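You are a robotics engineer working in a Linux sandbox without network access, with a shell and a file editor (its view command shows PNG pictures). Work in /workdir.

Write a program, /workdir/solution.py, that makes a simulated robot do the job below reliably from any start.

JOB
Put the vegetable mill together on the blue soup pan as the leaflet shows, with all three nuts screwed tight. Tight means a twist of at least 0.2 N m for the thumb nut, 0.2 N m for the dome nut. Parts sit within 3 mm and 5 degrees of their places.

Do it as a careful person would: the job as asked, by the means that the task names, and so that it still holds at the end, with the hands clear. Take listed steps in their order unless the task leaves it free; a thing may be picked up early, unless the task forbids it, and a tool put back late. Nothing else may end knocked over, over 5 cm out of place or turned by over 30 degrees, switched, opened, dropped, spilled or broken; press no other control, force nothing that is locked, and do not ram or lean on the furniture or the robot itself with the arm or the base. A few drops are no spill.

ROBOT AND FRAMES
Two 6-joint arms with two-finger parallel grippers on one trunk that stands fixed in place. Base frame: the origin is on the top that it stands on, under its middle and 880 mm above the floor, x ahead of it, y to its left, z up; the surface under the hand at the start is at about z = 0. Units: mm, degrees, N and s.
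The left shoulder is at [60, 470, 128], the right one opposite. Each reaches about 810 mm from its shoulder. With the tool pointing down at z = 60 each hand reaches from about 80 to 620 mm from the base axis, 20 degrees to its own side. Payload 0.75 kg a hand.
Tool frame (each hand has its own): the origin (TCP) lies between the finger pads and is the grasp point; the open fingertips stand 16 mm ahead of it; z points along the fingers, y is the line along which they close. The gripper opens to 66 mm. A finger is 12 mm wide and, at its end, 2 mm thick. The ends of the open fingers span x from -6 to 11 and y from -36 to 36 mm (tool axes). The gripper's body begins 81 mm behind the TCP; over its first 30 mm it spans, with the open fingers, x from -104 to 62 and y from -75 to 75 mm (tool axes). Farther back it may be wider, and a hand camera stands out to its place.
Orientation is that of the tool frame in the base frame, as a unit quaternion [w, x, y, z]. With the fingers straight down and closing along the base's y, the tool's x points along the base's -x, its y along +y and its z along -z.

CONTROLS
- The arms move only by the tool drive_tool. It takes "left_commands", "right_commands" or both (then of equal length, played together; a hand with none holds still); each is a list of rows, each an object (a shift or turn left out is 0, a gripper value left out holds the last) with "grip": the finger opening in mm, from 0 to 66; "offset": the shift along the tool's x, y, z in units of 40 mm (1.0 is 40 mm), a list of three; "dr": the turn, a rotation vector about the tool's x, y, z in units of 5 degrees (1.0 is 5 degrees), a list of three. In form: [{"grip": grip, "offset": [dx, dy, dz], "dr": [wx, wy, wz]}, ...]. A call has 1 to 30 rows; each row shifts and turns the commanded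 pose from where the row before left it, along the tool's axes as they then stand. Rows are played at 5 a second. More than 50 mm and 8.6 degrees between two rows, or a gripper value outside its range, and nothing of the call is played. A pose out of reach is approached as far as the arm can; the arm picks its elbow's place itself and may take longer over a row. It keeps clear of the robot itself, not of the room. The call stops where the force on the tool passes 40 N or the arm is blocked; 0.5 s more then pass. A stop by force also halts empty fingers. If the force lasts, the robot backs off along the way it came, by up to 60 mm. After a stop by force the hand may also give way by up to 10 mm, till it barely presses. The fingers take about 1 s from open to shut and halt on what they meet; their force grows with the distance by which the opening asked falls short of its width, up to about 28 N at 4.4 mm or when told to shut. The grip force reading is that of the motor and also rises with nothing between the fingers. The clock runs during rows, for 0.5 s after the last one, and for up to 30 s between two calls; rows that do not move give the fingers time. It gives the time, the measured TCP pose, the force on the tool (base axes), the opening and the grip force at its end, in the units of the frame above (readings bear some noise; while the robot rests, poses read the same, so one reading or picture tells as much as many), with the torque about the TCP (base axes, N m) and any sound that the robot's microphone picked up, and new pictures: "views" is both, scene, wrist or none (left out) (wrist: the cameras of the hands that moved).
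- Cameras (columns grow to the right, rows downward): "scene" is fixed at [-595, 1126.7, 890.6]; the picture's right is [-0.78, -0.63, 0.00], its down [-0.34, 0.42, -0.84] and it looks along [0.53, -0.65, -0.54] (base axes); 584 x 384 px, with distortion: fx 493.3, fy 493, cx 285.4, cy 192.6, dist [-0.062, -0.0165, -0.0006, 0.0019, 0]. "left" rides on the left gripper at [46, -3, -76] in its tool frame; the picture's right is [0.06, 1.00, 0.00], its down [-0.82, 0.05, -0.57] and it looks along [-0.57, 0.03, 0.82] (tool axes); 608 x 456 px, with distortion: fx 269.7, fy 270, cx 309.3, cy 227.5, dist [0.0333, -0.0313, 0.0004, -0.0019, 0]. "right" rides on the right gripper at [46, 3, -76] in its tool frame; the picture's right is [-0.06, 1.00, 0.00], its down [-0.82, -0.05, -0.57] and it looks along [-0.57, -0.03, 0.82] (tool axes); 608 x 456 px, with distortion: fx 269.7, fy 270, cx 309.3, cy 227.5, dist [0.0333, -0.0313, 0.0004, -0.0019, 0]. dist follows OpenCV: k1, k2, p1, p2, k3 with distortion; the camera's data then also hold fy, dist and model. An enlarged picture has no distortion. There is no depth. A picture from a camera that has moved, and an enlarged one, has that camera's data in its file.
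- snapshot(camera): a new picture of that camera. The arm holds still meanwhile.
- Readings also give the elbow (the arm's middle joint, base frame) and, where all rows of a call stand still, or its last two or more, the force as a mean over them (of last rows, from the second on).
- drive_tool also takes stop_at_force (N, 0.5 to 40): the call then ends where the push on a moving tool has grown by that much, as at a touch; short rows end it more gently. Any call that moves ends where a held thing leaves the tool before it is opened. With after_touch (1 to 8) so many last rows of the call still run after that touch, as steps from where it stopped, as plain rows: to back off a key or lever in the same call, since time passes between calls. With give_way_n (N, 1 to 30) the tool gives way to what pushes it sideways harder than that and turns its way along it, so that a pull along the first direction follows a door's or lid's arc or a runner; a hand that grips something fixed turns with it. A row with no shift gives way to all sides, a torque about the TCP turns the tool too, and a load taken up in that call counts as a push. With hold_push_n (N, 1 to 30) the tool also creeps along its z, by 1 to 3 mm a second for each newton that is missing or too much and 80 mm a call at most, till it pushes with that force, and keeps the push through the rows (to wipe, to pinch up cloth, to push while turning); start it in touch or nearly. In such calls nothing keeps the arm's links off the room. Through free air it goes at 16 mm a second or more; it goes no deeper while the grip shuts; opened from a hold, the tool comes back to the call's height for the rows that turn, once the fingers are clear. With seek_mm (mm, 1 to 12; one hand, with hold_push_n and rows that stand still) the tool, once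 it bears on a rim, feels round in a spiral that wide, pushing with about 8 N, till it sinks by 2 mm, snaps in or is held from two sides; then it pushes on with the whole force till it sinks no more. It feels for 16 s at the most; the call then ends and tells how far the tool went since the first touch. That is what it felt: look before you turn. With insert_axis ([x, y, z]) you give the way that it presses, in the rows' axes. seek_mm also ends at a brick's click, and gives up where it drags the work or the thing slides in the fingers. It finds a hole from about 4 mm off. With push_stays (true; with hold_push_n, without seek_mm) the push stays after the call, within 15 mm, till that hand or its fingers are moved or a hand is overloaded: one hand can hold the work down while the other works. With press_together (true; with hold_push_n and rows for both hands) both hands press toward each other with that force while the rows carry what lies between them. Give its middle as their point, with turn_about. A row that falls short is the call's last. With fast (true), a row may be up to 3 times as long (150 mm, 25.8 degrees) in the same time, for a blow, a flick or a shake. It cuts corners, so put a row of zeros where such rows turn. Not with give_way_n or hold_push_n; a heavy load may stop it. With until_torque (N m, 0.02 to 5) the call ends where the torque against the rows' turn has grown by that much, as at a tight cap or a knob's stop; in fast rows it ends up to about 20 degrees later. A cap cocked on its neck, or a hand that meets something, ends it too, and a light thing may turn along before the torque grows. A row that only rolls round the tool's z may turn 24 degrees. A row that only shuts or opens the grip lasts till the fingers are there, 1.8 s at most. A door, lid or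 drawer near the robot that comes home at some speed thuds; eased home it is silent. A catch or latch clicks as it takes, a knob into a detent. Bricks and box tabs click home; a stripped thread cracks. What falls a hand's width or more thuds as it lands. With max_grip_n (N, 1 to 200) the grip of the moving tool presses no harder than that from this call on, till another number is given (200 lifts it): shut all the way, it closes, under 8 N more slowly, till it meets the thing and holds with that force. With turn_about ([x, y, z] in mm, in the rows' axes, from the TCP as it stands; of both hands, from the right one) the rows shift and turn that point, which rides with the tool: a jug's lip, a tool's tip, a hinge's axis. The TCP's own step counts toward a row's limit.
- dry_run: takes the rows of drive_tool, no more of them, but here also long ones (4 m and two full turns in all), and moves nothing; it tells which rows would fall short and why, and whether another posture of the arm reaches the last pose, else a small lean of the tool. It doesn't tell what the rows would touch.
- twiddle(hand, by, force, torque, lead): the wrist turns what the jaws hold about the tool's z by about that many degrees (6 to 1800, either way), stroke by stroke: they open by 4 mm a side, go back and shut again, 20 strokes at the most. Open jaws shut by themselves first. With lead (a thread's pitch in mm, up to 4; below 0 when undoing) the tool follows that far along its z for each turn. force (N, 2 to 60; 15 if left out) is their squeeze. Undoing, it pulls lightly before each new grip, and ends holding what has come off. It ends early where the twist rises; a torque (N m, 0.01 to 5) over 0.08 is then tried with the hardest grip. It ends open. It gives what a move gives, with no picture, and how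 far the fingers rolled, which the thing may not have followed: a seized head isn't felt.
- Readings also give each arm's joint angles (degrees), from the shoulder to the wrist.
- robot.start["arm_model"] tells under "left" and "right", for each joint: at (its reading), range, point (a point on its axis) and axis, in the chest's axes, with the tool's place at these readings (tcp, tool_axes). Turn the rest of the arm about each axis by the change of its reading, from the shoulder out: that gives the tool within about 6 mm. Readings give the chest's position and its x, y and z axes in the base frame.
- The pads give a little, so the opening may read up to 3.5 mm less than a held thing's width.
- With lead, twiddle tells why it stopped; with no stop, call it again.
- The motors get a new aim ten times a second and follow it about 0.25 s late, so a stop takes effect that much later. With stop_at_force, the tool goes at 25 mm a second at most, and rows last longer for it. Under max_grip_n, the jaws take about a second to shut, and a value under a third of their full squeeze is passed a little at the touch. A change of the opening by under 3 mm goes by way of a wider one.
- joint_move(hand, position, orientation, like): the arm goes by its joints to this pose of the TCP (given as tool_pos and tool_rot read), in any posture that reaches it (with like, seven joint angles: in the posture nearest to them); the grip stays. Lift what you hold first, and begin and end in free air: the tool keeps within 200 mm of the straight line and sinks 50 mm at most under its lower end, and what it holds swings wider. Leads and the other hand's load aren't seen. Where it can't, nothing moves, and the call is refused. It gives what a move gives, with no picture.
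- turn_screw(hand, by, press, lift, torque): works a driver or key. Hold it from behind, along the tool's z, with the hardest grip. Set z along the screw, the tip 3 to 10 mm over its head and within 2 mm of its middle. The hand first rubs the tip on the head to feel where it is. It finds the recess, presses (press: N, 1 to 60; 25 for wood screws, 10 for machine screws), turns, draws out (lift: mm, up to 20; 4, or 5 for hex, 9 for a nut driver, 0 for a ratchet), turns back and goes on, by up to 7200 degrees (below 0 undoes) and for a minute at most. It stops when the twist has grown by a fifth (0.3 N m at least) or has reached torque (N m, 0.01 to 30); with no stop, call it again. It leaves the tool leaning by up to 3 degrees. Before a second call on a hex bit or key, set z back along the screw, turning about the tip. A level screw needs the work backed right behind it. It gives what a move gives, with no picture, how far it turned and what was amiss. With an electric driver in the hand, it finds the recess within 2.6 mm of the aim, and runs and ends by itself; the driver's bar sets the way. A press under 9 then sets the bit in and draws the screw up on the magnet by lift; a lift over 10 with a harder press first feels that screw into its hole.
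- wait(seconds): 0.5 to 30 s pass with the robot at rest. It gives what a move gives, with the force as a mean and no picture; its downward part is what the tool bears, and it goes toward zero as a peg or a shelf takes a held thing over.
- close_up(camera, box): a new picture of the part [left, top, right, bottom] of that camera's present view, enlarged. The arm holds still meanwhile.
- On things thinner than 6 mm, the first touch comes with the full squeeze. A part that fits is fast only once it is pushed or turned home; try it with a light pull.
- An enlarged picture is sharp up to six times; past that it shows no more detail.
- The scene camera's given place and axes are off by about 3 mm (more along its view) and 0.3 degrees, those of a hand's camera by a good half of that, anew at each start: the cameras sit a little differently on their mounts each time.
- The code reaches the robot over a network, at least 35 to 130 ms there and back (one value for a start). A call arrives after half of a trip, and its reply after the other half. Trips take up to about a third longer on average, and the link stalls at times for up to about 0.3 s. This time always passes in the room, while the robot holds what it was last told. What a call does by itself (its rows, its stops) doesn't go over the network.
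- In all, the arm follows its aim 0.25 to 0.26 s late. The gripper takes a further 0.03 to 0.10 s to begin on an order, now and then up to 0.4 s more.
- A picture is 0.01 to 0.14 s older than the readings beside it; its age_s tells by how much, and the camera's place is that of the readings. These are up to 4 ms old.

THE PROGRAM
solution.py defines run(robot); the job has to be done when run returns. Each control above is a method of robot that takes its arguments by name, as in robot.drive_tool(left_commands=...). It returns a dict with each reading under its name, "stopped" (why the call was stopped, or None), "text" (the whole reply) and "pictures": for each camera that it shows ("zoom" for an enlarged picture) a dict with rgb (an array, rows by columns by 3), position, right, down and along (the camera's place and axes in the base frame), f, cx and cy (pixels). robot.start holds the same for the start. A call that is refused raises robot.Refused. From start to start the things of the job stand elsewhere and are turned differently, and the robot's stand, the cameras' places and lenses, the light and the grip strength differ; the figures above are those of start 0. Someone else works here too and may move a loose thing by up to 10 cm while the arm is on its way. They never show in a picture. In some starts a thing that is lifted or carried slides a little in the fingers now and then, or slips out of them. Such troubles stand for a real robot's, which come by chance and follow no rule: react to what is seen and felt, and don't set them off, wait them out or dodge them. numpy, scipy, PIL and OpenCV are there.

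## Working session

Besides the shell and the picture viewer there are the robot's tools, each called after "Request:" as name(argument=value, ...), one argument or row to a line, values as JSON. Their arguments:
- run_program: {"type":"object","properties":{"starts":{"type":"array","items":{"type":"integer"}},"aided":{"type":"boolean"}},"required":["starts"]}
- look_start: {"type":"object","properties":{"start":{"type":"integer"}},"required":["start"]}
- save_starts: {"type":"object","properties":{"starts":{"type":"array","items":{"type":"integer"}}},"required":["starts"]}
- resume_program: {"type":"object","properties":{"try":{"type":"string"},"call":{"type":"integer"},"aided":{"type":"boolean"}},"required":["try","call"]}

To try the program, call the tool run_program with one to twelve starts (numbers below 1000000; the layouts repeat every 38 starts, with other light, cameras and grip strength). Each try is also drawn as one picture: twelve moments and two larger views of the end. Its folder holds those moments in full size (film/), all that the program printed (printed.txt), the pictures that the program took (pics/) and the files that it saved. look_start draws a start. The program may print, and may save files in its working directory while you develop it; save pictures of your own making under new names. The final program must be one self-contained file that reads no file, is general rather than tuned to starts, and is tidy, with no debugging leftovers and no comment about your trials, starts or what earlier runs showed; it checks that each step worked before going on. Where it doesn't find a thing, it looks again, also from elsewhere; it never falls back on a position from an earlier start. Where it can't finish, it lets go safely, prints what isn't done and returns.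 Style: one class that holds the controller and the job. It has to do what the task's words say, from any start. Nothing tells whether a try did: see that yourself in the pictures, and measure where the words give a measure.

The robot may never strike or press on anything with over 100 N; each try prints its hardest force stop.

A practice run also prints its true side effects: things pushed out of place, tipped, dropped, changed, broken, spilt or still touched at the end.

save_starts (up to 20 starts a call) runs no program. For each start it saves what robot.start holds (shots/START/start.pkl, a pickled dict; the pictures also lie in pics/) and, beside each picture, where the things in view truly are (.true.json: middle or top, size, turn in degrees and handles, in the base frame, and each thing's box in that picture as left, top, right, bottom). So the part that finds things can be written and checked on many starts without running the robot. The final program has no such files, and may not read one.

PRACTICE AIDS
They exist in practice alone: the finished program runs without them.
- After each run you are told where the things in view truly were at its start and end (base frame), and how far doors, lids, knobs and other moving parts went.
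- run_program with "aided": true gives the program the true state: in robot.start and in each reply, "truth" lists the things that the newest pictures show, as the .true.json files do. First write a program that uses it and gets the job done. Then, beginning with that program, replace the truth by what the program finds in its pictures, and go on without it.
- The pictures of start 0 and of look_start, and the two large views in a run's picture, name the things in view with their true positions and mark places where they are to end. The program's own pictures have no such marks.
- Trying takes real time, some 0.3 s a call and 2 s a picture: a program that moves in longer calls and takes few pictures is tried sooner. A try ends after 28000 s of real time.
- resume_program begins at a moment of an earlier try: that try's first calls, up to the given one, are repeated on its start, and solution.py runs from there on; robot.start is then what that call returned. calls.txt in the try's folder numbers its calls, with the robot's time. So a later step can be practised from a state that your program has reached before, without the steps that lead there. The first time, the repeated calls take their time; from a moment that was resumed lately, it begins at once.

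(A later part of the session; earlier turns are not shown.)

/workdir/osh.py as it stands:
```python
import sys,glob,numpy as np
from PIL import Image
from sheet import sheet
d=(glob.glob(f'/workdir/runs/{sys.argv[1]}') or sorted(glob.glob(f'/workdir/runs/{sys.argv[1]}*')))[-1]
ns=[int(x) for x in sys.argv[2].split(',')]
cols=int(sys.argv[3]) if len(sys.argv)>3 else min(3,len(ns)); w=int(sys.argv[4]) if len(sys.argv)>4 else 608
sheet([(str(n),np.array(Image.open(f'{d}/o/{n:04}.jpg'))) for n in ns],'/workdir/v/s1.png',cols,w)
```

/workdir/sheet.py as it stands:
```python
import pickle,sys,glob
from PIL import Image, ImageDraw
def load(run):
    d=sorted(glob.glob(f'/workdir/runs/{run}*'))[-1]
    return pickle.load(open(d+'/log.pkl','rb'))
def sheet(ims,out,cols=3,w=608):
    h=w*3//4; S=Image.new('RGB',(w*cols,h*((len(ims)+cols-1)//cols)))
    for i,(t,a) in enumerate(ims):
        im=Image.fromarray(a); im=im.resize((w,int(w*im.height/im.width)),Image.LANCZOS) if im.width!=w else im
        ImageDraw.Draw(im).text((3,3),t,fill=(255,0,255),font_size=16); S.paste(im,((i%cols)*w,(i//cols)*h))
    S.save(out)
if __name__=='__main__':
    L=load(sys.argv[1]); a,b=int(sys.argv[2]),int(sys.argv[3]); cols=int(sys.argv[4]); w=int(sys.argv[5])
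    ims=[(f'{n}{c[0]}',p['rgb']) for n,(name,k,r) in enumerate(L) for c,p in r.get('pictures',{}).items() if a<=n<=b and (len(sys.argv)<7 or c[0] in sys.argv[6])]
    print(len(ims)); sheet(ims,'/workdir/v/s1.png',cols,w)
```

```bash
cd /workdir && cat t_mv.py; sed -n 255,266p runs/047_start68/calls.txt | cut -c1-250
```

```text
from rp import *
d=rundir(sys.argv[1]); a,b=int(sys.argv[2]),int(sys.argv[3]); f=open(d+'/cmd.pkl','rb')
while True:
    try: hand,n,cmd,q,lag,path,load_,c0,q1,felt,c1=pickle.load(f)
    except EOFError: break
    if a<=n<=b: print(n+1,hand[0],'from',F(forward(hand,q)[:3,3]),'to',F(forward(hand,q1)[:3,3]),'cmd-at',F(forward(hand,path[-1])[:3,3]-forward(hand,q1)[:3,3]),'q',F(deg(q1),0),'lag',F(deg(lag),2),'felt',F(deg(felt),1))
255 320.9 s snapshot
256 322.3 s drive_tool
257 322.3 s snapshot
258 323.9 s drive_tool
259 324.0 s snapshot
260 325.1 s drive_tool
261 325.8 s drive_tool
262 326.6 s drive_tool
263 327.3 s drive_tool
264 328.4 s drive_tool
265 329.4 s drive_tool
266 330.9 s drive_tool
```

```bash
cd /workdir && python3 t_mv.py 047_start68 252 266; python3 t_mv.py 047_start68 273 279;  python3 t_mv.py 047_start47 268 281; python3 osh.py 047_start68 251,255,259,274 2 800
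```

```text
253 r from (118.9 54.7 55.7) to (163.3 -401.5 324.9) cmd-at (-0.6 -3.1 0.3) q (33 -41 105 1 115 32) lag (-0.06 -0.66 -0.52 -0.02 0.28 -0.07) felt (-0.1 -0.7 0.2 -0.1 0.3 0.1)
254 l from (168.8 402.9 326.9) to (107.8 88.2 54.0) cmd-at (-0.3 2.0 -7.7) q (-79 1 130 -19 22 29) lag (0.15 -0.53 0.05 0.08 0.03 0.15) felt (0.1 0.5 0.3 0.1 -0.2 0.1)
256 l from (107.6 90.0 53.5) to (115.9 76.1 33.5) cmd-at (0.7 -2.7 -3.8) q (-78 6 130 -27 17 36) lag (0.15 1.00 0.09 -0.16 -0.03 0.15) felt (0.1 0.7 -0.4 -0.0 -0.3 -0.0)
258 l from (115.6 77.4 33.3) to (114.8 65.2 22.1) cmd-at (-1.6 -1.3 -4.3) q (-79 9 129 -32 15 41) lag (0.15 1.00 -0.52 -0.16 -0.27 0.15) felt (-0.1 0.7 -0.3 -0.1 0.2 -0.1)
260 l from (114.3 66.7 21.9) to (114.6 63.3 21.3) cmd-at (-2.9 -1.4 -9.5) q (-79 9 128 -32 15 41) lag (-0.10 1.00 -0.52 -0.15 -0.19 0.10) felt (-0.1 1.0 -0.3 -0.1 0.3 0.1)
261 l from (114.6 63.3 21.3) to (114.4 63.0 21.0) cmd-at (-5.4 7.3 -19.4) q (-79 9 128 -32 14 41) lag (-0.15 1.00 -0.52 -0.16 -0.28 -0.15) felt (-0.1 1.0 0.5 -0.2 0.1 0.1)
262 l from (114.4 63.0 21.0) to (114.0 63.1 21.1) cmd-at (-8.0 10.4 -25.0) q (-79 9 128 -33 14 43) lag (-0.15 1.00 0.40 0.16 -0.28 0.15) felt (-0.1 1.0 0.5 -0.2 0.3 -0.1)
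263 l from (114.0 63.1 21.1) to (114.2 62.6 21.2) cmd-at (-7.9 7.3 -26.3) q (-79 9 128 -30 14 39) lag (-0.15 1.00 0.36 -0.16 0.28 -0.15) felt (-0.1 1.0 0.5 -0.2 0.3 -0.1)
266 l from (114.5 62.7 21.4) to (116.3 85.5 64.5) cmd-at (1.5 0.7 6.2) q (-78 -0 131 -23 21 33) lag (-0.13 1.00 0.20 -0.00 0.08 0.15) felt (0.1 -1.0 0.2 0.0 0.3 0.0)
275 l from (113.2 62.6 21.9) to (113.8 59.9 20.4) cmd-at (-1.4 1.1 -6.0) q (-80 14 116 -8 35 16) lag (-0.10 1.00 -0.52 -0.16 -0.17 0.15) felt (-0.1 1.0 0.5 -0.2 -0.3 0.1)
276 l from (113.8 59.9 20.4) to (113.8 60.0 20.3) cmd-at (-2.3 3.4 -11.3) q (-80 14 116 -7 35 16) lag (-0.15 1.00 0.52 0.16 -0.28 -0.15) felt (-0.1 1.0 0.5 -0.2 -0.3 0.1)
277 l from (113.8 60.0 20.3) to (113.6 60.1 20.3) cmd-at (-3.3 5.5 -16.4) q (-80 14 116 -8 35 16) lag (-0.15 1.00 0.52 0.16 -0.28 0.15) felt (-0.1 1.0 0.5 -0.2 -0.3 0.1)
280 l from (113.7 60.1 20.5) to (115.4 69.0 69.7) cmd-at (2.0 -2.7 11.5) q (-80 6 116 -7 41 15) lag (0.07 1.00 0.44 -0.15 0.15 0.15) felt (0.1 -1.0 -0.4 0.1 0.2 0.0)
270 l from (148.5 57.2 23.8) to (148.4 60.7 19.9) cmd-at (-3.1 3.2 -6.4) q (-78 42 72 0 97 7) lag (0.15 -1.00 0.52 -0.09 -0.28 -0.01) felt (-0.0 1.0 0.5 -0.2 -0.2 0.1)
271 l from (148.4 60.7 19.9) to (148.4 60.8 19.8) cmd-at (-3.6 2.8 -9.5) q (-78 42 72 0 97 7) lag (-0.15 1.00 0.52 0.11 -0.28 0.15) felt (0.1 1.0 0.5 -0.2 -0.3 0.1)
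272 l from (148.4 60.8 19.8) to (148.3 60.8 19.7) cmd-at (-3.5 -2.3 -9.9) q (-78 42 72 1 97 7) lag (-0.15 1.00 0.43 -0.03 -0.28 0.15) felt (-0.1 1.0 0.5 -0.2 -0.3 0.1)
273 l from (148.3 60.8 19.7) to (148.3 60.7 19.7) cmd-at (-4.2 -2.5 -13.0) q (-78 42 72 1 97 6) lag (-0.11 1.00 -0.48 -0.16 -0.28 0.15) felt (-0.1 1.0 0.5 -0.2 -0.3 0.1)
274 l from (148.3 60.7 19.7) to (148.4 60.6 19.6) cmd-at (-3.3 -2.5 -16.0) q (-78 42 72 1 97 6) lag (-0.09 1.00 -0.52 -0.16 -0.28 0.15) felt (-0.1 1.0 0.5 -0.2 -0.0 0.1)
275 l from (148.4 60.6 19.6) to (148.5 60.3 19.8) cmd-at (-4.1 -2.5 -19.1) q (-78 42 71 0 97 6) lag (0.14 1.00 -0.52 -0.16 -0.28 0.15) felt (-0.1 1.0 0.5 -0.2 -0.0 0.1)
276 l from (148.5 60.3 19.8) to (148.5 60.5 19.8) cmd-at (-6.1 2.4 -25.0) q (-78 42 71 0 97 7) lag (-0.00 1.00 -0.52 -0.10 -0.28 0.15) felt (0.1 1.0 0.5 -0.2 -0.3 0.1)
277 l from (148.5 60.5 19.8) to (148.5 60.7 19.7) cmd-at (-6.9 2.2 -28.0) q (-78 42 72 0 97 7) lag (-0.15 1.00 0.52 0.16 -0.28 0.15) felt (-0.1 1.0 0.5 -0.2 -0.3 0.1)
278 l from (148.5 60.7 19.7) to (148.4 60.7 19.6) cmd-at (-7.8 2.2 -30.4) q (-78 42 72 1 97 7) lag (-0.15 1.00 0.47 -0.01 -0.28 0.15) felt (-0.1 1.0 0.5 -0.2 -0.3 0.1)
281 l from (148.4 60.7 19.9) to (150.0 37.8 63.7) cmd-at (-1.0 -2.2 -3.7) q (-78 43 61 0 106 7) lag (0.15 0.70 0.20 -0.16 0.28 -0.15) felt (0.1 1.0 -0.2 -0.1 0.2 0.0)
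```

View /workdir/v/s1.png

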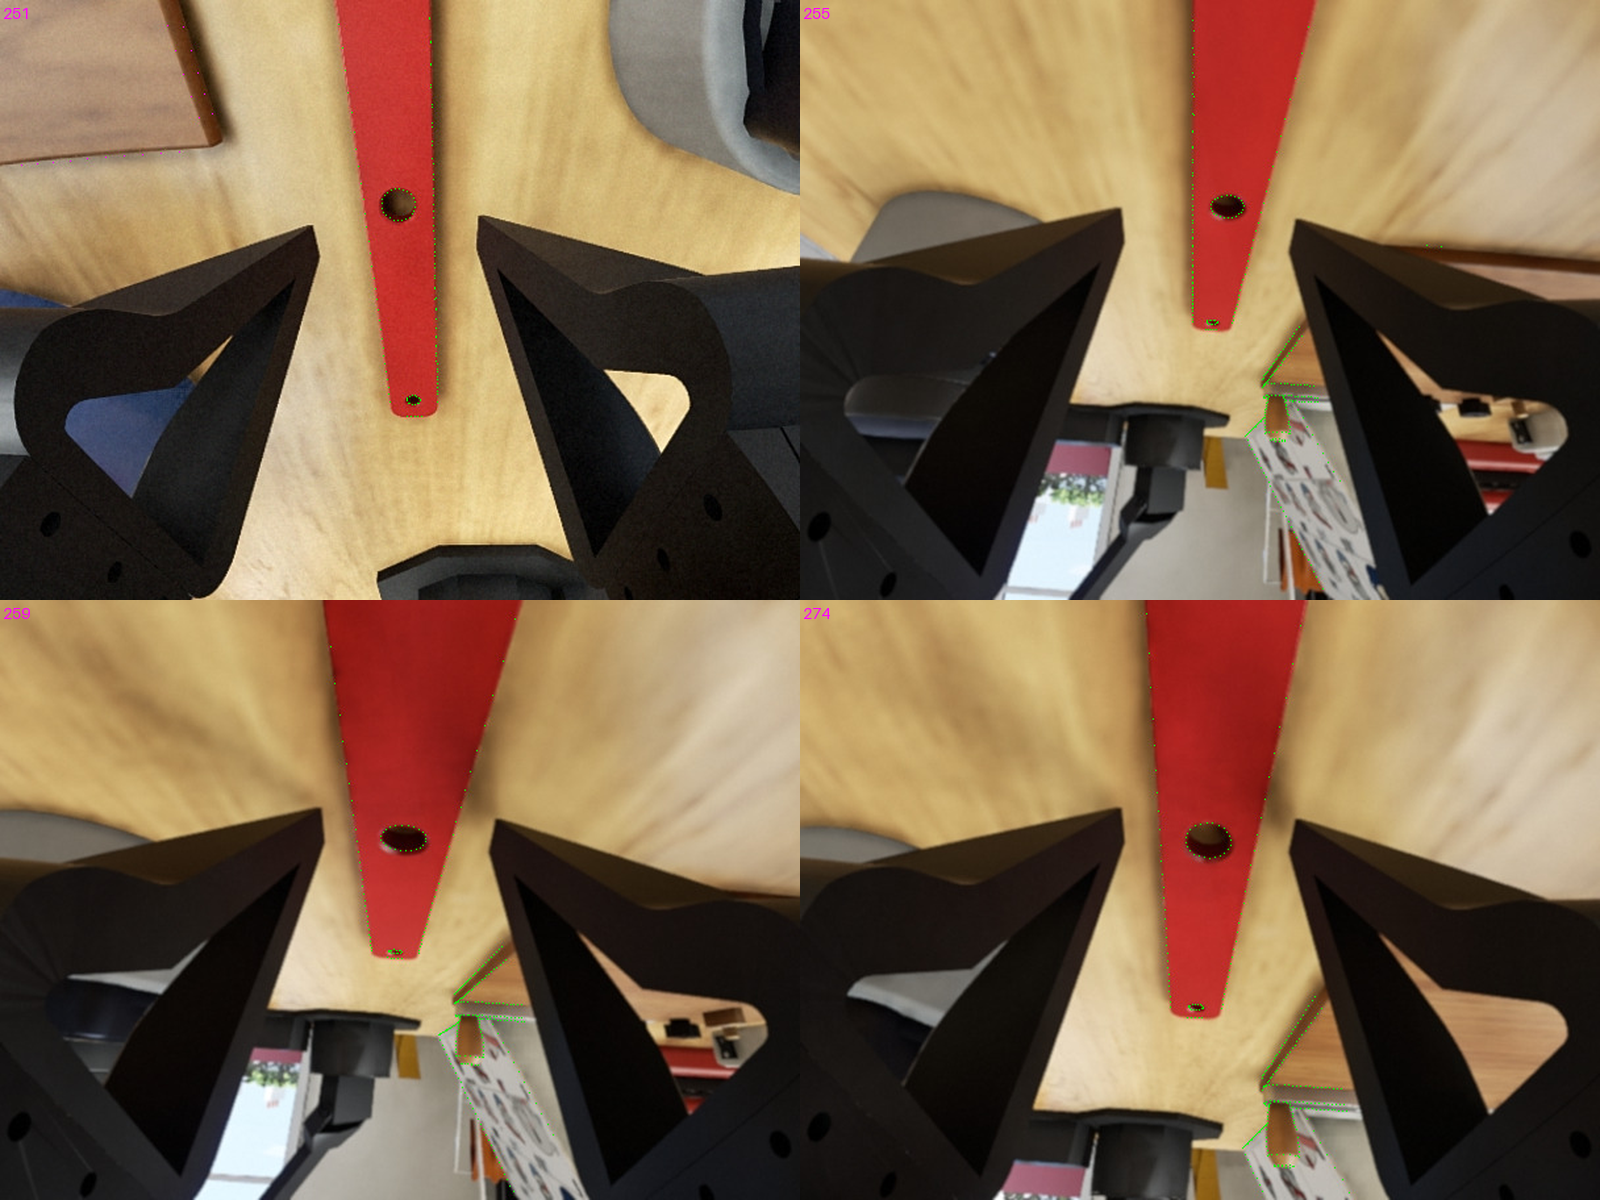

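```bash
cd /workdir; ls; wc -l src/*; cat src/d_control.py
```

```text
__pycache__
armfit.py
ba.py
ba0.pkl
ba1.pkl
ba2.py
build.py
ck
core.py
ctl.py
dev.py
dims.json
e1.py
ed.py
est.py
fine.py
geo.py
grid.py
harness.py
harness_names.py
kin.py
lay.py
mem.sh
nl.sh
o.sh
osh.py
ov.py
parts.py
pics
plan.py
rep.sh
rig.py
rp.py
runs
sheet.py
shots
show.py
sm.sh
solution.py
src
src_046
start0
t1.py
t_bar.py
t_cal.py
t_cen.py
t_cmd.py
t_cue.py
t_dbg.py
t_dbg2.py
t_det.py
t_dome.py
t_edge.py
t_est.py
t_grip.py
t_held.py
t_knob.py
t_leaf.py
t_mast.py
t_mv.py
t_nut.py
t_off.py
t_one.py
t_plan.py
t_rel.py
t_sp.py
t_sp2.py
t_sp3.py
t_sp4.py
t_st.py
t_sur.py
tt.py
tw.sh
v
vis.py
xp.py
  157 src/a_geometry.py
  169 src/b_shapes.py
   98 src/c2_parts.py
  232 src/c_vision.py
  251 src/d_control.py
  264 src/e_looking.py
  263 src/f_planning.py
  384 src/g_job.py
 1818 total
# ---------------------------------------------------------------- the robot

# An arm's unknown errors: joint zeros, the place and tilt of its base, sag under its weight, play that changes
# as it moves, and the place and tilt of its camera.
PLAY = rad([.08, .1, .1, .15, .15, .15])
ARM_ERRORS = np.r_[[.04] * 6, [6] * 3, [.004] * 3, [.008] * 4, PLAY, [1.7] * 3, [.003] * 3]
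USUAL_SAG = rad([0, .15, .5, .2])
FITS, FITS_WELL = .45, .6


class Mill:
    """The controller and the job. Whatever goes wrong in a step raises RuntimeError, and the step is tried anew."""

    def __init__(self, robot):
        self.robot, self.rng = robot, np.random.default_rng(0)
        self.things, self.lost, self.hints, self.done, self.setbacks, self.pan_home = {}, {}, {}, [], 0, None
        self.nuts = {name: SimpleNamespace(snug=False, idle=[.06], steps=0, proofs=0) for name in (*NUTS, 'dome')}
        sizes = {**{hand: len(ARM_ERRORS) for hand in SHOULDER}, **{name: 6 for name in SHAPES}}
        self.slots = dict(zip(sizes, np.split(np.arange(sum(sizes.values())), np.cumsum(list(sizes.values())))))
        self.state = np.zeros(sum(sizes.values()))
        self.covariance = np.zeros((len(self.state),) * 2)
        self.arms = {}
        for hand in SHOULDER:
            tool, slots, picture = read_pose(robot.start, hand), self.slots[hand], robot.start['pictures'][hand]
            self.arms[hand] = SimpleNamespace(
                command=tool, joints=inverse(hand, tool), lag=np.zeros(6), in_step=True, parked=False, post=None,
                way_out=0, wide=66, views=0, view=view_of(picture, hand, 66), mount=inv(tool) @ camera_pose(picture))
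            self.state[slots[12:16]], self.covariance[slots, slots] = USUAL_SAG, ARM_ERRORS ** 2
        self.take_readings(robot.start)

    # ------------------------------------------------------------ driving the soft joints

    def call(self, control, **arguments):
        try:
            reply = getattr(self.robot, control)(**arguments)
        except self.robot.Refused as refusal:
            raise RuntimeError(f'{control} was refused') from refusal
        if 'left_tool_pos' in reply:
            self.take_readings(reply)
        return reply

    def take_readings(self, reply):
        for hand, arm in self.arms.items():
            tool = read_pose(reply, hand)
            self.note_joints(hand, inverse(hand, tool))
            force, torque = np.array(reply[hand + '_contact_force']), np.array(reply[hand + '_torque'])
            wrench = np.r_[force / 1000, torque - np.cross(tool[:3, 2] * HAND_LENGTH, force / 1000)]
            arm.felt_lag = np.clip(-jacobian(hand, arm.joints).T @ wrench / JOINT_STIFFNESS, -JOINT_STICTION, JOINT_STICTION)
            arm.opening, arm.push, arm.twist = reply[hand + '_opening'], force[2], -torque @ tool[:3, 2]

    def drive(self, hand, rows, **options):
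        """Play rows. Tells whether the stop that was asked for came; any other stop is a trouble."""
        arm = self.arms[hand]
        for first in range(0, len(rows), 30):
            reply = self.call('drive_tool', **{hand + '_commands': rows[first:first + 30]}, **options)
            if reply['stopped'] or 'out of reach' in reply['text']:
                arm.command, arm.lag, arm.in_step = forward(hand, arm.joints), arm.felt_lag, False
                if 'torque grew' in str(reply['stopped']):
                    return True
                raise RuntimeError(reply['stopped'] or f'the {hand} hand fell short')
        return False

    def command(self, hand, path, **options):
        """Lead the commanded pose through these postures, keeping book of how far each joint trails it."""
        arm, rows = self.arms[hand], []
        last, lag, before = inverse(hand, arm.command), arm.lag, arm.joints
        sag = last - before - lag
        for joints in np.clip(path, JOINT_MIN, JOINT_MAX):
            whole = gap(arm.command, forward(hand, joints))
            count = int(np.ceil(max(1e-6, norm(whole[:3]) / 44, deg(norm(whole[3:])) / 7.5)))
            for posture in np.linspace(last, joints, count + 1)[1:]:
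                change, arm.command = gap(arm.command, forward(hand, posture)), forward(hand, posture)
                rows.append({'offset': (change[:3] / 40).tolist(), 'dr': (deg(change[3:]) / 5).tolist()})
            lag, last = np.clip(lag + joints - last, -JOINT_STICTION, JOINT_STICTION), joints
        self.drive(hand, rows, **options)
        stuck = np.clip(last - sag - arm.joints, -JOINT_STICTION, JOINT_STICTION)
        arm.lag = np.where(np.abs(arm.joints - before) > rad(.3), lag, stuck)

    def follow(self, hand, path, **options):
        """Make the joints themselves pass these postures: the command runs ahead of them by sag and stiction."""
        arm, commands = self.arms[hand], []
        lag, aim = arm.lag, arm.joints
        sag = inverse(hand, arm.command) - aim - lag
        for joints in path:
            way = np.sign(joints - aim) * (np.abs(joints - aim) > rad(.04))
            lag = np.where(way, way * np.maximum(lag * way, .85 * JOINT_STICTION), lag)
            aim = np.where(way, joints, aim)
            commands.append(aim + sag + lag)
        arm.parked = False
        self.command(hand, commands, **options)

    def glide(self, hand, tool, pace=12, **options):
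        """Go straight to a true pose of the tool."""
        start = forward(hand, self.arms[hand].joints)
        change = gap(start, within_reach(hand, self.reading_for(hand, tool)))
        count = int(max(1, np.ceil(norm(change[:3]) / pace), np.ceil(deg(norm(change[3:])) / 4)))
        path = [inverse(hand, start @ step(change * share)) for share in np.linspace(0, 1, count + 1)[1:]]
        if np.abs(np.diff([self.arms[hand].joints, *path], axis=0)).max() > 1:
            raise RuntimeError(f'the {hand} wrist would flip')
        self.follow(hand, path, **options)

    def settle(self, hand, tool, within=.7):
        """The joints stick and slip, so each move ends a little off; try again, asking a little less each time."""
        for most in within * np.linspace(1, 2.2, 7):
            now = self.tool(hand)
            miss = now[:3, 3] - tool[:3, 3]
            if norm(miss[:2]) < most and abs(miss[2]) < min(2 * most, within + 1) and deg(norm(gap(now, tool)[3:])) < most:
                break
            self.glide(hand, tool)

    def keep_post(self, hand):
        """Bring a waiting hand back if it has crept away, and take the pull off its joints."""
        arm = self.arms[hand]
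        if arm.post is not None:
            if norm(gap(self.tool(hand), arm.post)[:3]) > 3:
                self.glide(hand, arm.post)
            self.command(hand, [inverse(hand, arm.command) - arm.lag])

    def nudge(self, hand, shift):
        """Shift the command alone: in touch, this presses or eases."""
        joints = inverse(hand, self.arms[hand].command)
        self.command(hand, [joints + np.linalg.solve(jacobian(hand, joints), np.r_[shift, 0, 0, 0])])

    def bear_down(self, hand, force):
        """Shift the command so that the tool, held fast, presses down with that much more force."""
        arm = self.arms[hand]
        if force:
            give = jacobian(hand, arm.joints)[2] / 1000 * force / JOINT_STIFFNESS
            self.command(hand, [inverse(hand, arm.command) - give])

    def roll(self, hand, angle, pace=22, rest=0, **options):
        """Turn the last joint alone by that many degrees; clockwise, seen from the wrist, above 0."""
        arm, count = self.arms[hand], max(1, int(np.ceil(abs(angle) / pace)))
        arm.command = arm.command @ upright(yaw=angle)
        return self.drive(hand, [{'dr': [0, 0, float(angle / count / 5)]}] * count + [{}] * rest, **options)

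    def wrist_angle(self, hand):
        return deg(inverse(hand, self.arms[hand].command)[5])

    def grip(self, hand, opening):
        self.drive(hand, [{'grip': opening}, {}])

    def bring_in_step(self, hand):
        """After a stop the commanded pose is known only roughly; a move by the joints sets it anew."""
        arm = self.arms[hand]
        if not arm.in_step:
            turn = np.roll(Rotation.from_matrix(arm.command[:3, :3]).as_quat(), 1)
            self.call('joint_move', hand=hand, position=arm.command[:3, 3].tolist(), orientation=turn.tolist())
            arm.lag, arm.in_step = arm.felt_lag, True

    # ------------------------------------------------------------ where everything is

    def note_joints(self, hand, joints):
        """A moving arm forgets its play, and a resting one creeps on toward its command."""
        arm, slots = self.arms[hand], self.slots[hand][16:22]
        way = np.abs(joints - arm.joints).sum()
        kept = np.exp(-way / .6 - min(.08, 8 * way))
        self.state[slots] *= kept
        self.covariance[slots] *= kept
        self.covariance[:, slots] *= kept
        self.covariance[slots, slots] += (1 - kept ** 2) * PLAY ** 2
        arm.lag = np.clip(arm.lag + arm.joints - joints, -JOINT_STICTION, JOINT_STICTION)
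        arm.joints, arm.levers = joints, jacobian(hand, joints)[2, 1:5]

    def tool(self, hand, joints=None, state=None):
        """The true pose of the tool at a reading of the joints."""
        arm, errors = self.arms[hand], (self.state if state is None else state)[self.slots[hand]]
        levers = arm.levers if joints is None else jacobian(hand, joints)[2, 1:5]
        joints = (arm.joints if joints is None else joints) + errors[:6] + errors[16:22]
        joints[1:5] -= errors[12:16] * levers / [500, 300, 200, 200]
        return frame(SHOULDER[hand]) @ step(errors[6:12]) @ frame(-SHOULDER[hand]) @ forward(hand, joints)

    def reading_for(self, hand, tool):
        reading = tool
        for _ in range(5):
            reading = reading @ inv(self.tool(hand, inverse(hand, reading))) @ tool
        return reading

    def eye(self, hand, state=None):
        state = self.state if state is None else state
        return self.tool(hand, state=state) @ self.arms[hand].mount @ step(state[self.slots[hand][22:]])

    def pose(self, name, state=None):
        state = self.state if state is None else state
        if name is None:
            return np.eye(4)
        if name in SHOULDER:
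            return self.tool(name, state=state)
        thing = self.things[name]
        return self.pose(thing.on, state) @ thing.pose @ step(state[self.slots[name]])

    def pose_in(self, base, name):
        return inv(self.pose(base)) @ self.pose(name)

    def bearers(self, name):
        """The thing, what it rides on, and so on."""
        return [] if name is None else [name] if name in SHOULDER else [name] + self.bearers(self.things[name].on)

    def holder(self, name):
        return self.things[name].on if name in self.things and self.things[name].on in SHOULDER else None

    def put(self, name, on, pose, doubt):
        """Enter a thing anew, at this pose in the base frame, as riding on a part, on a hand or on nothing."""
        slots = self.slots[name]
        self.things[name] = SimpleNamespace(on=on, pose=inv(self.pose(on)) @ pose)
        self.state[slots] = self.covariance[slots] = self.covariance[:, slots] = 0
        self.loosen(name, doubt)

    def loosen(self, name, doubt):
        self.covariance[self.slots[name], self.slots[name]] += doubt ** 2

    def moved(self, name, change):
        """Note that a thing was moved by this change, given in the base frame."""
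        thing = self.things[name]
        base = self.pose(thing.on)
        self.things[name] = SimpleNamespace(on=thing.on, pose=inv(base) @ change @ base @ thing.pose)

    def turned(self, name, angle, doubt, lead=0):
        """Note that a part was turned clockwise by about that angle."""
        pose = self.pose(name)
        self.moved(name, pose @ upright(z=-lead * angle / 360, yaw=-angle) @ inv(pose))
        self.loosen(name, spread(.3, .5, .5, doubt))

    def forget(self, name):
        self.lost[name], self.hints[name] = self.pose(name), self.pose(name)[:3, 3]
        self.done = [each for each in self.done if each != name]
        del self.things[name]

    def beliefs(self):
        return self.state.copy(), self.covariance.copy(), dict(self.things)

    def believe(self, beliefs):
        self.state, self.covariance, self.things = map(copy.copy, beliefs)

    def sighting(self, hand, name):
        """The thing's pose in the camera's axes, and how that changes with the filter's state."""
        def seen(state):
            return inv(self.eye(hand, state)) @ self.pose(name, state)
        pose, slopes = seen(self.state), np.zeros((6, len(self.state)))
        for slot in np.unique(np.concatenate([self.slots[each] for each in self.bearers(name) + [hand]])):
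            change = inv(pose) @ seen(self.state + 1e-5 * (np.arange(len(self.state)) == slot))
            slopes[:, slot] = 1e5 * np.r_[change[:3, 3], change[2, 1], change[0, 2], change[1, 0]]
        return pose, slopes

    def learn(self, slopes, information, vector):
        shared = self.covariance @ slopes.T
        gain = shared @ inv(np.eye(6) + information @ slopes @ shared)
        self.state = self.state + gain @ vector
        covariance = self.covariance - gain @ information @ shared.T
        self.covariance = (covariance + covariance.T) / 2
```

```bash
cd /workdir; cat src/g_job.py
```

```text
    # ------------------------------------------------------------ handling

    def expect(self, hand, *names, closely=None):
        """Look, and give up the step if one of these things is not where it should be."""
        for name in self.look(hand, *names, closely=closely):
            if self.is_bare(name) and not self.holder(name) and not self.is_fixed(name):
                self.forget(name)
            raise RuntimeError(f'the {name} is not where it was')

    def reach(self, hand, name, aim, opening):
        """Bring the open fingers to the pose that aim tells, looking at the thing on the way."""
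        arm, planned = self.arms[hand], aim()
        self.withdraw(hand)
        self.grip(hand, opening)
        self.travel(hand, backed(planned, 50))
        for back in (22, 7, 0):
            self.expect(hand, name)
            change = gap(planned, aim())
            if norm(change[:3]) > 15 or deg(norm(change[3:])) > 20:
                raise RuntimeError(f'the {name} has moved')
            if not back:
                self.fit(arm.view, hand)
            arm.way_out, arm.wide = 45 - back, opening
            self.glide(hand, backed(aim(), back))
        self.settle(hand, aim())

    def close_on(self, hand, name, width):
        self.grip(hand, 0)
        if not self.has(hand, width):
            raise RuntimeError(f'the fingers missed the {name}')

    def has(self, hand, width):
        return max(width / 3, width - 4) < self.arms[hand].opening < width + 4

    def pick(self, hand, name, grasp):
        """Take a part. A round one may turn out to have another yaw than was thought; gives the difference."""
        part, lever, yaw = PARTS[name], norm(grasp[:3, 3]), yaw_of(self.pose(name))

        def turn():
            return upright(yaw=(yaw_of(self.pose(name)) - yaw) * (len(LOOKS[name].yaws) == 1))

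        def aim():
            return self.pose(name) @ inv(turn()) @ grasp

        self.reach(hand, name, aim, part.opening)
        if self.under_tips(aim()) < 2:
            self.sink(hand, aim())
        self.close_on(hand, name, part.width)
        self.arms[hand].taken_from = self.pose(name)
        self.put(name, hand, self.pose(name), spread(1 + lever / 40, 1 + lever / 40, 2, 2))
        self.withdraw(hand)
        self.expect(hand, name)
        return turn()

    def sink(self, hand, goal):
        """Lower the tool to a pose and a little beyond, until something bears it; then ease off."""
        arm, tool, short = self.arms[hand], self.tool(hand), 0
        while (drop := min(2.5, tool[2, 3] - short - goal[2, 3] + 2)) > .5 and short < (3.2 if arm.push > 5.5 else 6):
            miss = goal[:2, 3] - tool[:2, 3]
            miss *= norm(miss) > .6
            self.glide(hand, frame(tool[:3, 3] + (*(.5 * miss), -drop), goal[:3, :3]))
            before, tool = tool, self.tool(hand)
            short = .85 * short + drop - (before[2, 3] - tool[2, 3])
            goal = frame((*(-.25 * miss), 0)) @ goal
        if short > 1:
            self.nudge(hand, (0, 0, short))

    def place(self, name, base, seat):
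        """Lower a held part onto its seat, given in the frame of its base or of the counter, and let go of it there."""
        hand, (entry, rest) = self.holder(name), (PARTS[name].entry, PARTS[name].rest) if base else (6, 0)
        arm, names = self.arms[hand], [name, 'bowl' if base == 'disc' else base] if base else [name]
        aside = frame((*self.rng.normal(size=2) * min(1, .3 * self.setbacks), 0))

        def above(height):
            return aside @ lifted(self.pose(base) @ seat, height) @ self.pose_in(name, hand)

        broad, planned = name in ('bowl', 'disc', 'paddle'), self.pose(base)
        heights = (70, 28, 8, 2) if broad and base else (28, 8, 2)
        self.travel(hand, above(entry + heights[0]))
        for height in heights[1:]:
            self.loosen(name, spread(.3, .3, .5, .5))
            self.expect(hand, *names, closely=self.pose(name)[:3, 3] if base and not broad and height == 2 else None)
            if norm(gap(planned, self.pose(base))[:3]) > 20:
                raise RuntimeError(f'the {base} has moved')
            self.settle(hand, above(entry + height), .6 if height == 2 and base else 1 + height / 10)
        self.sink(hand, above(rest if base else -6))
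        arm.way_out = max(20, above(entry + 20)[2, 3] - self.tool(hand)[2, 3])
        self.touched(name, base)
        self.expect(hand, name)
        miss, firm = gap(seat, self.pose_in(base, name)), PARTS[name].firm if base else LOOKS[name].rest
        if base and miss[2] > rest + min(5 + entry / 25, (entry - rest) / 2):
            raise RuntimeError(f'the {name} does not go home')
        self.grip(hand, arm.wide)
        seat = seat @ upright(*miss[:2], miss[2] if rest else 0, deg(miss[5]))
        self.put(name, base, self.pose(base) @ seat, spread(1.5, *firm, 2))
        self.touched(base)
        arm.way_out = 45
        self.withdraw(hand)
        self.expect(hand, name)

    def touched(self, *names):
        """Things that were touched may have shifted a little, and so may all that bears them."""
        doubts = {'pan': (.15, 0, 0, .1), 'bowl': (.7, 0, 0, .5), 'disc': (.3, 0, 0, 0), 'paddle': (.3, .1, .7, 4)}
        for name in {each for name in names for each in self.bearers(name)} - set(SHOULDER):
            self.loosen(name, spread(*doubts.get(name, (.5, .7, 1, 1))))

    def off_seat(self, name):
        """The nearest seat of a part, and the step from there to where it is."""
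        part = PARTS[name]
        misses = [(seat, gap(seat, self.pose_in(part.on, name))) for seat in part.seats]
        return min(misses, key=lambda entry: norm(entry[1][:2]) + abs(deg(entry[1][5])))

    def seated(self, name):
        part, miss = PARTS[name], self.off_seat(name)[1]
        offs = norm(miss[:2]), deg(norm(miss[3:5])), abs(deg(miss[5]))
        return -3 < miss[2] < part.rest + 2.5 and all(off < most for off, most in zip(offs, part.play))

    def slide(self, name, goal, by, grasps, width, opening):
        """Shift a thing, gripped by this part of it, to a pose on what bears it, without lifting it."""
        base = self.things[name].on
        _, hand, grasp, _ = self.best_way(by, [(0, self.pose(base) @ goal @ self.pose_in(name, by))], grasps, opening, 10)
        if hand is None:
            raise RuntimeError(f'no hand can shift the {name}')
        self.reach(hand, by, lambda: self.pose(by) @ grasp, opening)
        self.close_on(hand, by, width)
        for _ in range(4):
            self.loosen(name, spread(1.5, 0, 0, 1.5))
            self.expect(hand, name)
            before, move = self.tool(hand), level(self.pose(base) @ goal) @ inv(level(self.pose(name)))
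            miss = gap(goal, self.pose_in(base, name))
            if norm(miss[:2]) < .7 and abs(deg(miss[5])) < .7 or base is None and norm(miss[:2]) < 3:
                break
            self.glide(hand, move @ before, 4)
            self.moved(name, level(self.tool(hand) @ inv(before) @ self.pose(name)) @ inv(level(self.pose(name))))
        self.touched(name)
        self.withdraw(hand)
        self.expect(hand, name)

    # ------------------------------------------------------------ nuts and crank

    def round_nut(self, hand, name):
        """The pose of the tool at the start of a stroke."""
        return plumb(hand, carry(self.pose(name), (0, 0, 21)), -STROKE)

    def screw(self, hand, name):
        """Run a nut down, stroke by stroke, until it bears well over the twist asked for. The dome nut has to show that
        in two grips; as it nears the crank, the knob gets more room, so that the crank does not lag on its square."""
        arm, log, dome = self.arms[hand], self.nuts[name], name == 'dome'
        watched = ('bowl', 'crank')[:1 + dome]
        others = self.pose(watched[-1])
        self.reach(hand, name, lambda: self.round_nut(hand, name), 38)
        for _ in range(20):
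            self.keep_post(OTHER[hand])
            if dome and len(log.idle) == 6:
                self.grip(OTHER[hand], 34)
            self.close_on(hand, name, PARTS[name].width)
            start, height = deg(arm.joints[5]), self.round_nut(hand, name)[2, 3]
            if log.snug:
                self.tighten(hand, log, 3 * dome, height - 3.5)
            else:
                self.run_down(hand, log, 7 * dome)
            self.grip(hand, 38)
            self.turned(name, deg(arm.joints[5]) - start, 10, lead=1)
            self.touched(*watched)
            self.loosen('bowl', spread(1, 0, 0, 4) * log.snug)
            self.glide(hand, lifted(self.tool(hand), height + 6 - self.tool(hand)[2, 3]))
            self.roll(hand, -STROKE - self.wrist_angle(hand))
            self.expect(hand, name, *watched)
            miss = self.off_seat(name)[1]
            if not self.is_fixed(name) and (norm(miss[:2]) > 5 or miss[2] > 12):
                self.done.remove(name)
                raise RuntimeError(f'the {name} has left its thread')
            log.proofs *= miss[2] < 2.5 or len(log.idle) > 5
            if log.proofs > dome:
                return
            if norm(self.off_seat('bowl')[1][:2]) > 5 or abs(deg(gap(others, self.pose(watched[-1]))[5])) > 25:
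                break
            self.settle(hand, self.round_nut(hand, name), 1)
        raise RuntimeError(f'the {name} does not go down')

    def run_down(self, hand, log, press):
        """One stroke with a loose nut. Pressed down, the paddle stays put instead of turning in the crank's play."""
        self.bear_down(hand, press)
        log.snug = self.roll(hand, STROKE - self.wrist_angle(hand), 11.5, until_torque=.12)
        if not log.snug:
            log.idle.append(self.arms[hand].twist)
            log.steps = 0
            self.bear_down(hand, -press)

    def tighten(self, hand, log, press, lowest):
        """Turn a snug nut on in small steps, reading the twist beyond the wrist's own friction. The fingers slip over the
        nut's crests and bite between them; the longer they only slip, the less margin is asked for."""
        twists = [0]
        self.bear_down(hand, press)
        while len(twists) < (25 if max(twists) > .09 else 9):
            self.roll(hand, 4, rest=2)
            twists.append(self.arms[hand].twist - np.median(log.idle))
            log.steps += 1
            bears = np.mean(sorted(twists)[-2:]) > TIGHT * max(1.1, 1.6 - log.steps / 100)
            log.proofs += bears
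            if bears or self.tool(hand)[2, 3] < lowest:
                break
        self.bear_down(hand, -press)
        log.snug = max(twists) > .09

    def spin(self, yaw, within):
        """Turn the crank to this yaw in the bowl by its dome nut: clockwise, so that the nut only gets tighter,
        and pressing, so that the bowl stays on the pan. The crank is then looked at as it lies across the picture."""
        for _ in range(12):
            angle = (yaw_of(self.pose_in('bowl', 'crank')) - yaw + within) % 360 - within
            if angle < within:
                return
            hand, angle = self.turner(self.pose('dome')[:3, 3])[1], min(angle - 8 * (angle > 20), 2 * STROKE)
            self.reach(hand, 'dome', lambda: self.round_nut(hand, 'dome'), 38)
            self.close_on(hand, 'dome', PARTS['dome'].width)
            self.bear_down(hand, 3)
            if not self.roll(hand, angle, 8, until_torque=.25):
                self.bear_down(hand, -3)
            self.turned('paddle', angle, 5)
            self.touched('dome')
            self.withdraw(hand)
            across = self.wrist_angle(hand) + yaw_of(self.tool(hand)) - yaw_of(self.pose('crank')) - 90
            self.roll(hand, wrapped(across, 180) - self.wrist_angle(hand))
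            self.expect(hand, 'crank')
        raise RuntimeError('the crank does not turn')

    def hold_crank(self):
        """Set the second hand's fingers on either side of the knob, so that the paddle cannot turn with the nut."""
        def options(yaws):
            return self.knob_hold(self.pose('paddle')[:3, 3], yaws, self.obstacles('crank'))

        least, _, yaw, _ = options(range(0, 360, 5))
        if options([yaw_of(self.pose('crank'))])[0] > least + 3:
            self.spin(yaw - yaw_of(self.pose('bowl')), 6)
        cost, hand, _, grasp = options([yaw_of(self.pose('crank'))])
        if cost == np.inf:
            raise RuntimeError('no hand reaches the knob')

        def aim():
            return upright(*self.pose('paddle')[:3, 3], yaw_of(self.pose('crank'))) @ grasp

        self.reach(hand, 'crank', aim, 56)
        self.arms[hand].post = aim()
        self.keep_post(hand)
        self.grip(hand, 27)

    # ------------------------------------------------------------ the steps of the job

    def get_bearings(self):
        for hand, arm in self.arms.items():
            self.follow(hand, through([arm.joints, raised(hand, arm.joints, 325)], 40))
        self.find(*LOOKS)
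        self.need('board', 'pan', 'bowl')

    def bring_pan_near(self):
        """Draw the empty pan a little way if the hands could not do all the work where it stands."""
        self.need('pan')
        pan = self.pose('pan')
        if self.pan_home is None or norm(pan[:3, 3] - self.pan_home) > 50:
            self.pan_home = pan[:3, 3]
        best = min(self.ease_of(pan @ seat) for seat in PARTS['bowl'].seats), pan
        for distance, way in product((15, 30, 43, 70, 100), range(0, 360, 20)):
            goal = frame(self.pan_home + rz(rad(way))[:, 0] * distance, pan[:3, :3])
            price = (4 if distance < 50 else 40) + norm(goal[:3, 3] - pan[:3, 3]) / 20
            if price < best[0] and self.room_at('pan', [goal])[0] > 7:
                best = cheapest([best, *((price + self.ease_of(goal @ seat), goal) for seat in PARTS['bowl'].seats)])
        if (goal := best[1]) is not pan:
            if hand := self.holder('bowl'):
                self.place('bowl', None, self.arms[hand].taken_from)
            way = np.arctan2(*gap(pan, goal)[1::-1])
            sides = {angle: 3 * abs(np.sin(rad(angle) - way)) - np.cos(rad(angle) - way) + 1
                     for angle in range(0, 360, 10) if abs(wrapped(angle, 180)) >= 30}
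            self.slide('pan', goal, 'pan', on_wall(85, 80, 0, sides), 4.5, 34)

    def install(self, name):
        """Bring a part to its seat; where one hand cannot, by way of a free place on the counter."""
        part = PARTS[name]
        for _ in range(8):
            self.need(name, part.on)
            if self.seated(name) and not self.holder(name):
                if self.things[name].on is None:
                    self.put(name, part.on, self.pose(name), spread(1, 1, 1, 1))
                self.done += [name] * (name not in self.done)
                return
            hand, grasp, base, seat = self.next_move(name)
            if not self.holder(name):
                seat = seat @ self.pick(hand, name, grasp)
            self.place(name, base, seat)
        raise RuntimeError(f'the {name} does not stay on its seat')

    def fasten(self, name):
        if name not in self.done:
            self.install(name)
        miss = self.off_seat('bowl')[1]
        if norm(miss[:2]) > 4 or abs(deg(miss[5])) > 8:
            self.centre_bowl()
        if name == 'dome':
            self.hold_crank()
        self.screw(self.turner(self.pose(name)[:3, 3])[1], name)
        self.free_hands()

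    def align_crank(self):
        """The crank has some play on the paddle's square; share that between the two."""
        self.spin(np.clip(deg(self.off_seat('crank')[1][5]) / 2, -2.5, 2.5), 1.5)

    def fit_bowl(self):
        self.bring_pan_near()
        self.install('bowl')

    def fit_crank(self):
        """The paddle turns freely, so see first how its square stands."""
        if 'crank' not in self.done and not self.holder('crank'):
            self.loosen('paddle', spread(.3, .1, .7, 20))
            self.inspect('paddle', dots(range(20, 56, 5), 0, 26), dots(0, range(-55, -19, 5), 18))
        self.install('crank')

    def centre_bowl(self):
        """See from the sides how the bowl sits on the pan, and shift it by its bar until it sits true."""
        for tolerance in np.arange(1.4, 2.3, .2):
            self.inspect('pan', circle(86, 6, 40), circle(88, 45, 40), dots((-115, 115), range(-15, 16, 10), 69), views=3)
            seat, miss = self.off_seat('bowl')
            if norm(miss[:2]) < tolerance and abs(deg(miss[5])) < 1.5 * tolerance:
                return
            self.slide('bowl', seat, 'bar', BESIDE_HUB, PARTS['bar'].width, PARTS['bar'].opening)
        raise RuntimeError('the bowl does not sit true on the pan')

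    def free_hands(self):
        """Draw both hands out of the work; a part that has left the fingers has to be found anew."""
        for hand, arm in sorted(self.arms.items(), key=lambda entry: entry[1].post is not None):
            load = self.load(hand)
            if load and not self.has(hand, PARTS[load].width):
                self.forget(load)
            self.withdraw(hand)

    def attempt(self, action, *arguments):
        for self.setbacks in range(8):
            try:
                self.free_hands()
                return action(*arguments)
            except RuntimeError as trouble:
                print(f'Setback: {trouble}.')
        raise RuntimeError('too many setbacks')

    def steps(self):
        return [('look round', self.get_bearings), ('put the bowl on the pan', self.fit_bowl),
                *[(f'put the {name} in place', self.install, name) for name in ('disc', 'paddle', 'spring', 'bar')],
                *[(f'screw thumb {name} tight', self.fasten, name) for name in NUTS],
                ('put the crank in place', self.fit_crank), ('screw the dome nut tight', self.fasten, 'dome'),
                ('turn the crank along the bar', self.align_crank), ('centre the bowl', self.centre_bowl)]

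    def set_down(self, hand, name):
        """Lower a part where it is until something bears it, and let go."""
        if self.setbacks < 4:
            self.sink(hand, lifted(self.tool(hand), -5 - self.cloud(name)[:, 2].min()))
        self.grip(hand, PARTS[name].opening)
        self.put(name, None, self.pose(name), spread(3, 3, 3, 3))
        self.arms[hand].way_out = 45

    def leave(self):
        """Put back whatever is still held, and take both hands away."""
        for hand, arm in self.arms.items():
            if (name := self.load(hand)) and self.setbacks < 2:
                self.place(name, None, arm.taken_from)
            elif name:
                self.set_down(hand, name)
        for hand in sorted(SHOULDER, key=lambda hand: self.arms[hand].parked):
            self.park(hand)

    def work(self):
        steps = self.steps()
        try:
            while steps:
                self.attempt(*steps[0][1:])
                steps.pop(0)
        except RuntimeError:
            print('Not done: ' + '; '.join(step[0] for step in steps) + '.')
        try:
            self.attempt(self.leave)
        except RuntimeError:
            print('Not done: take the hands away.')


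def run(robot):
    Mill(robot).work()
```

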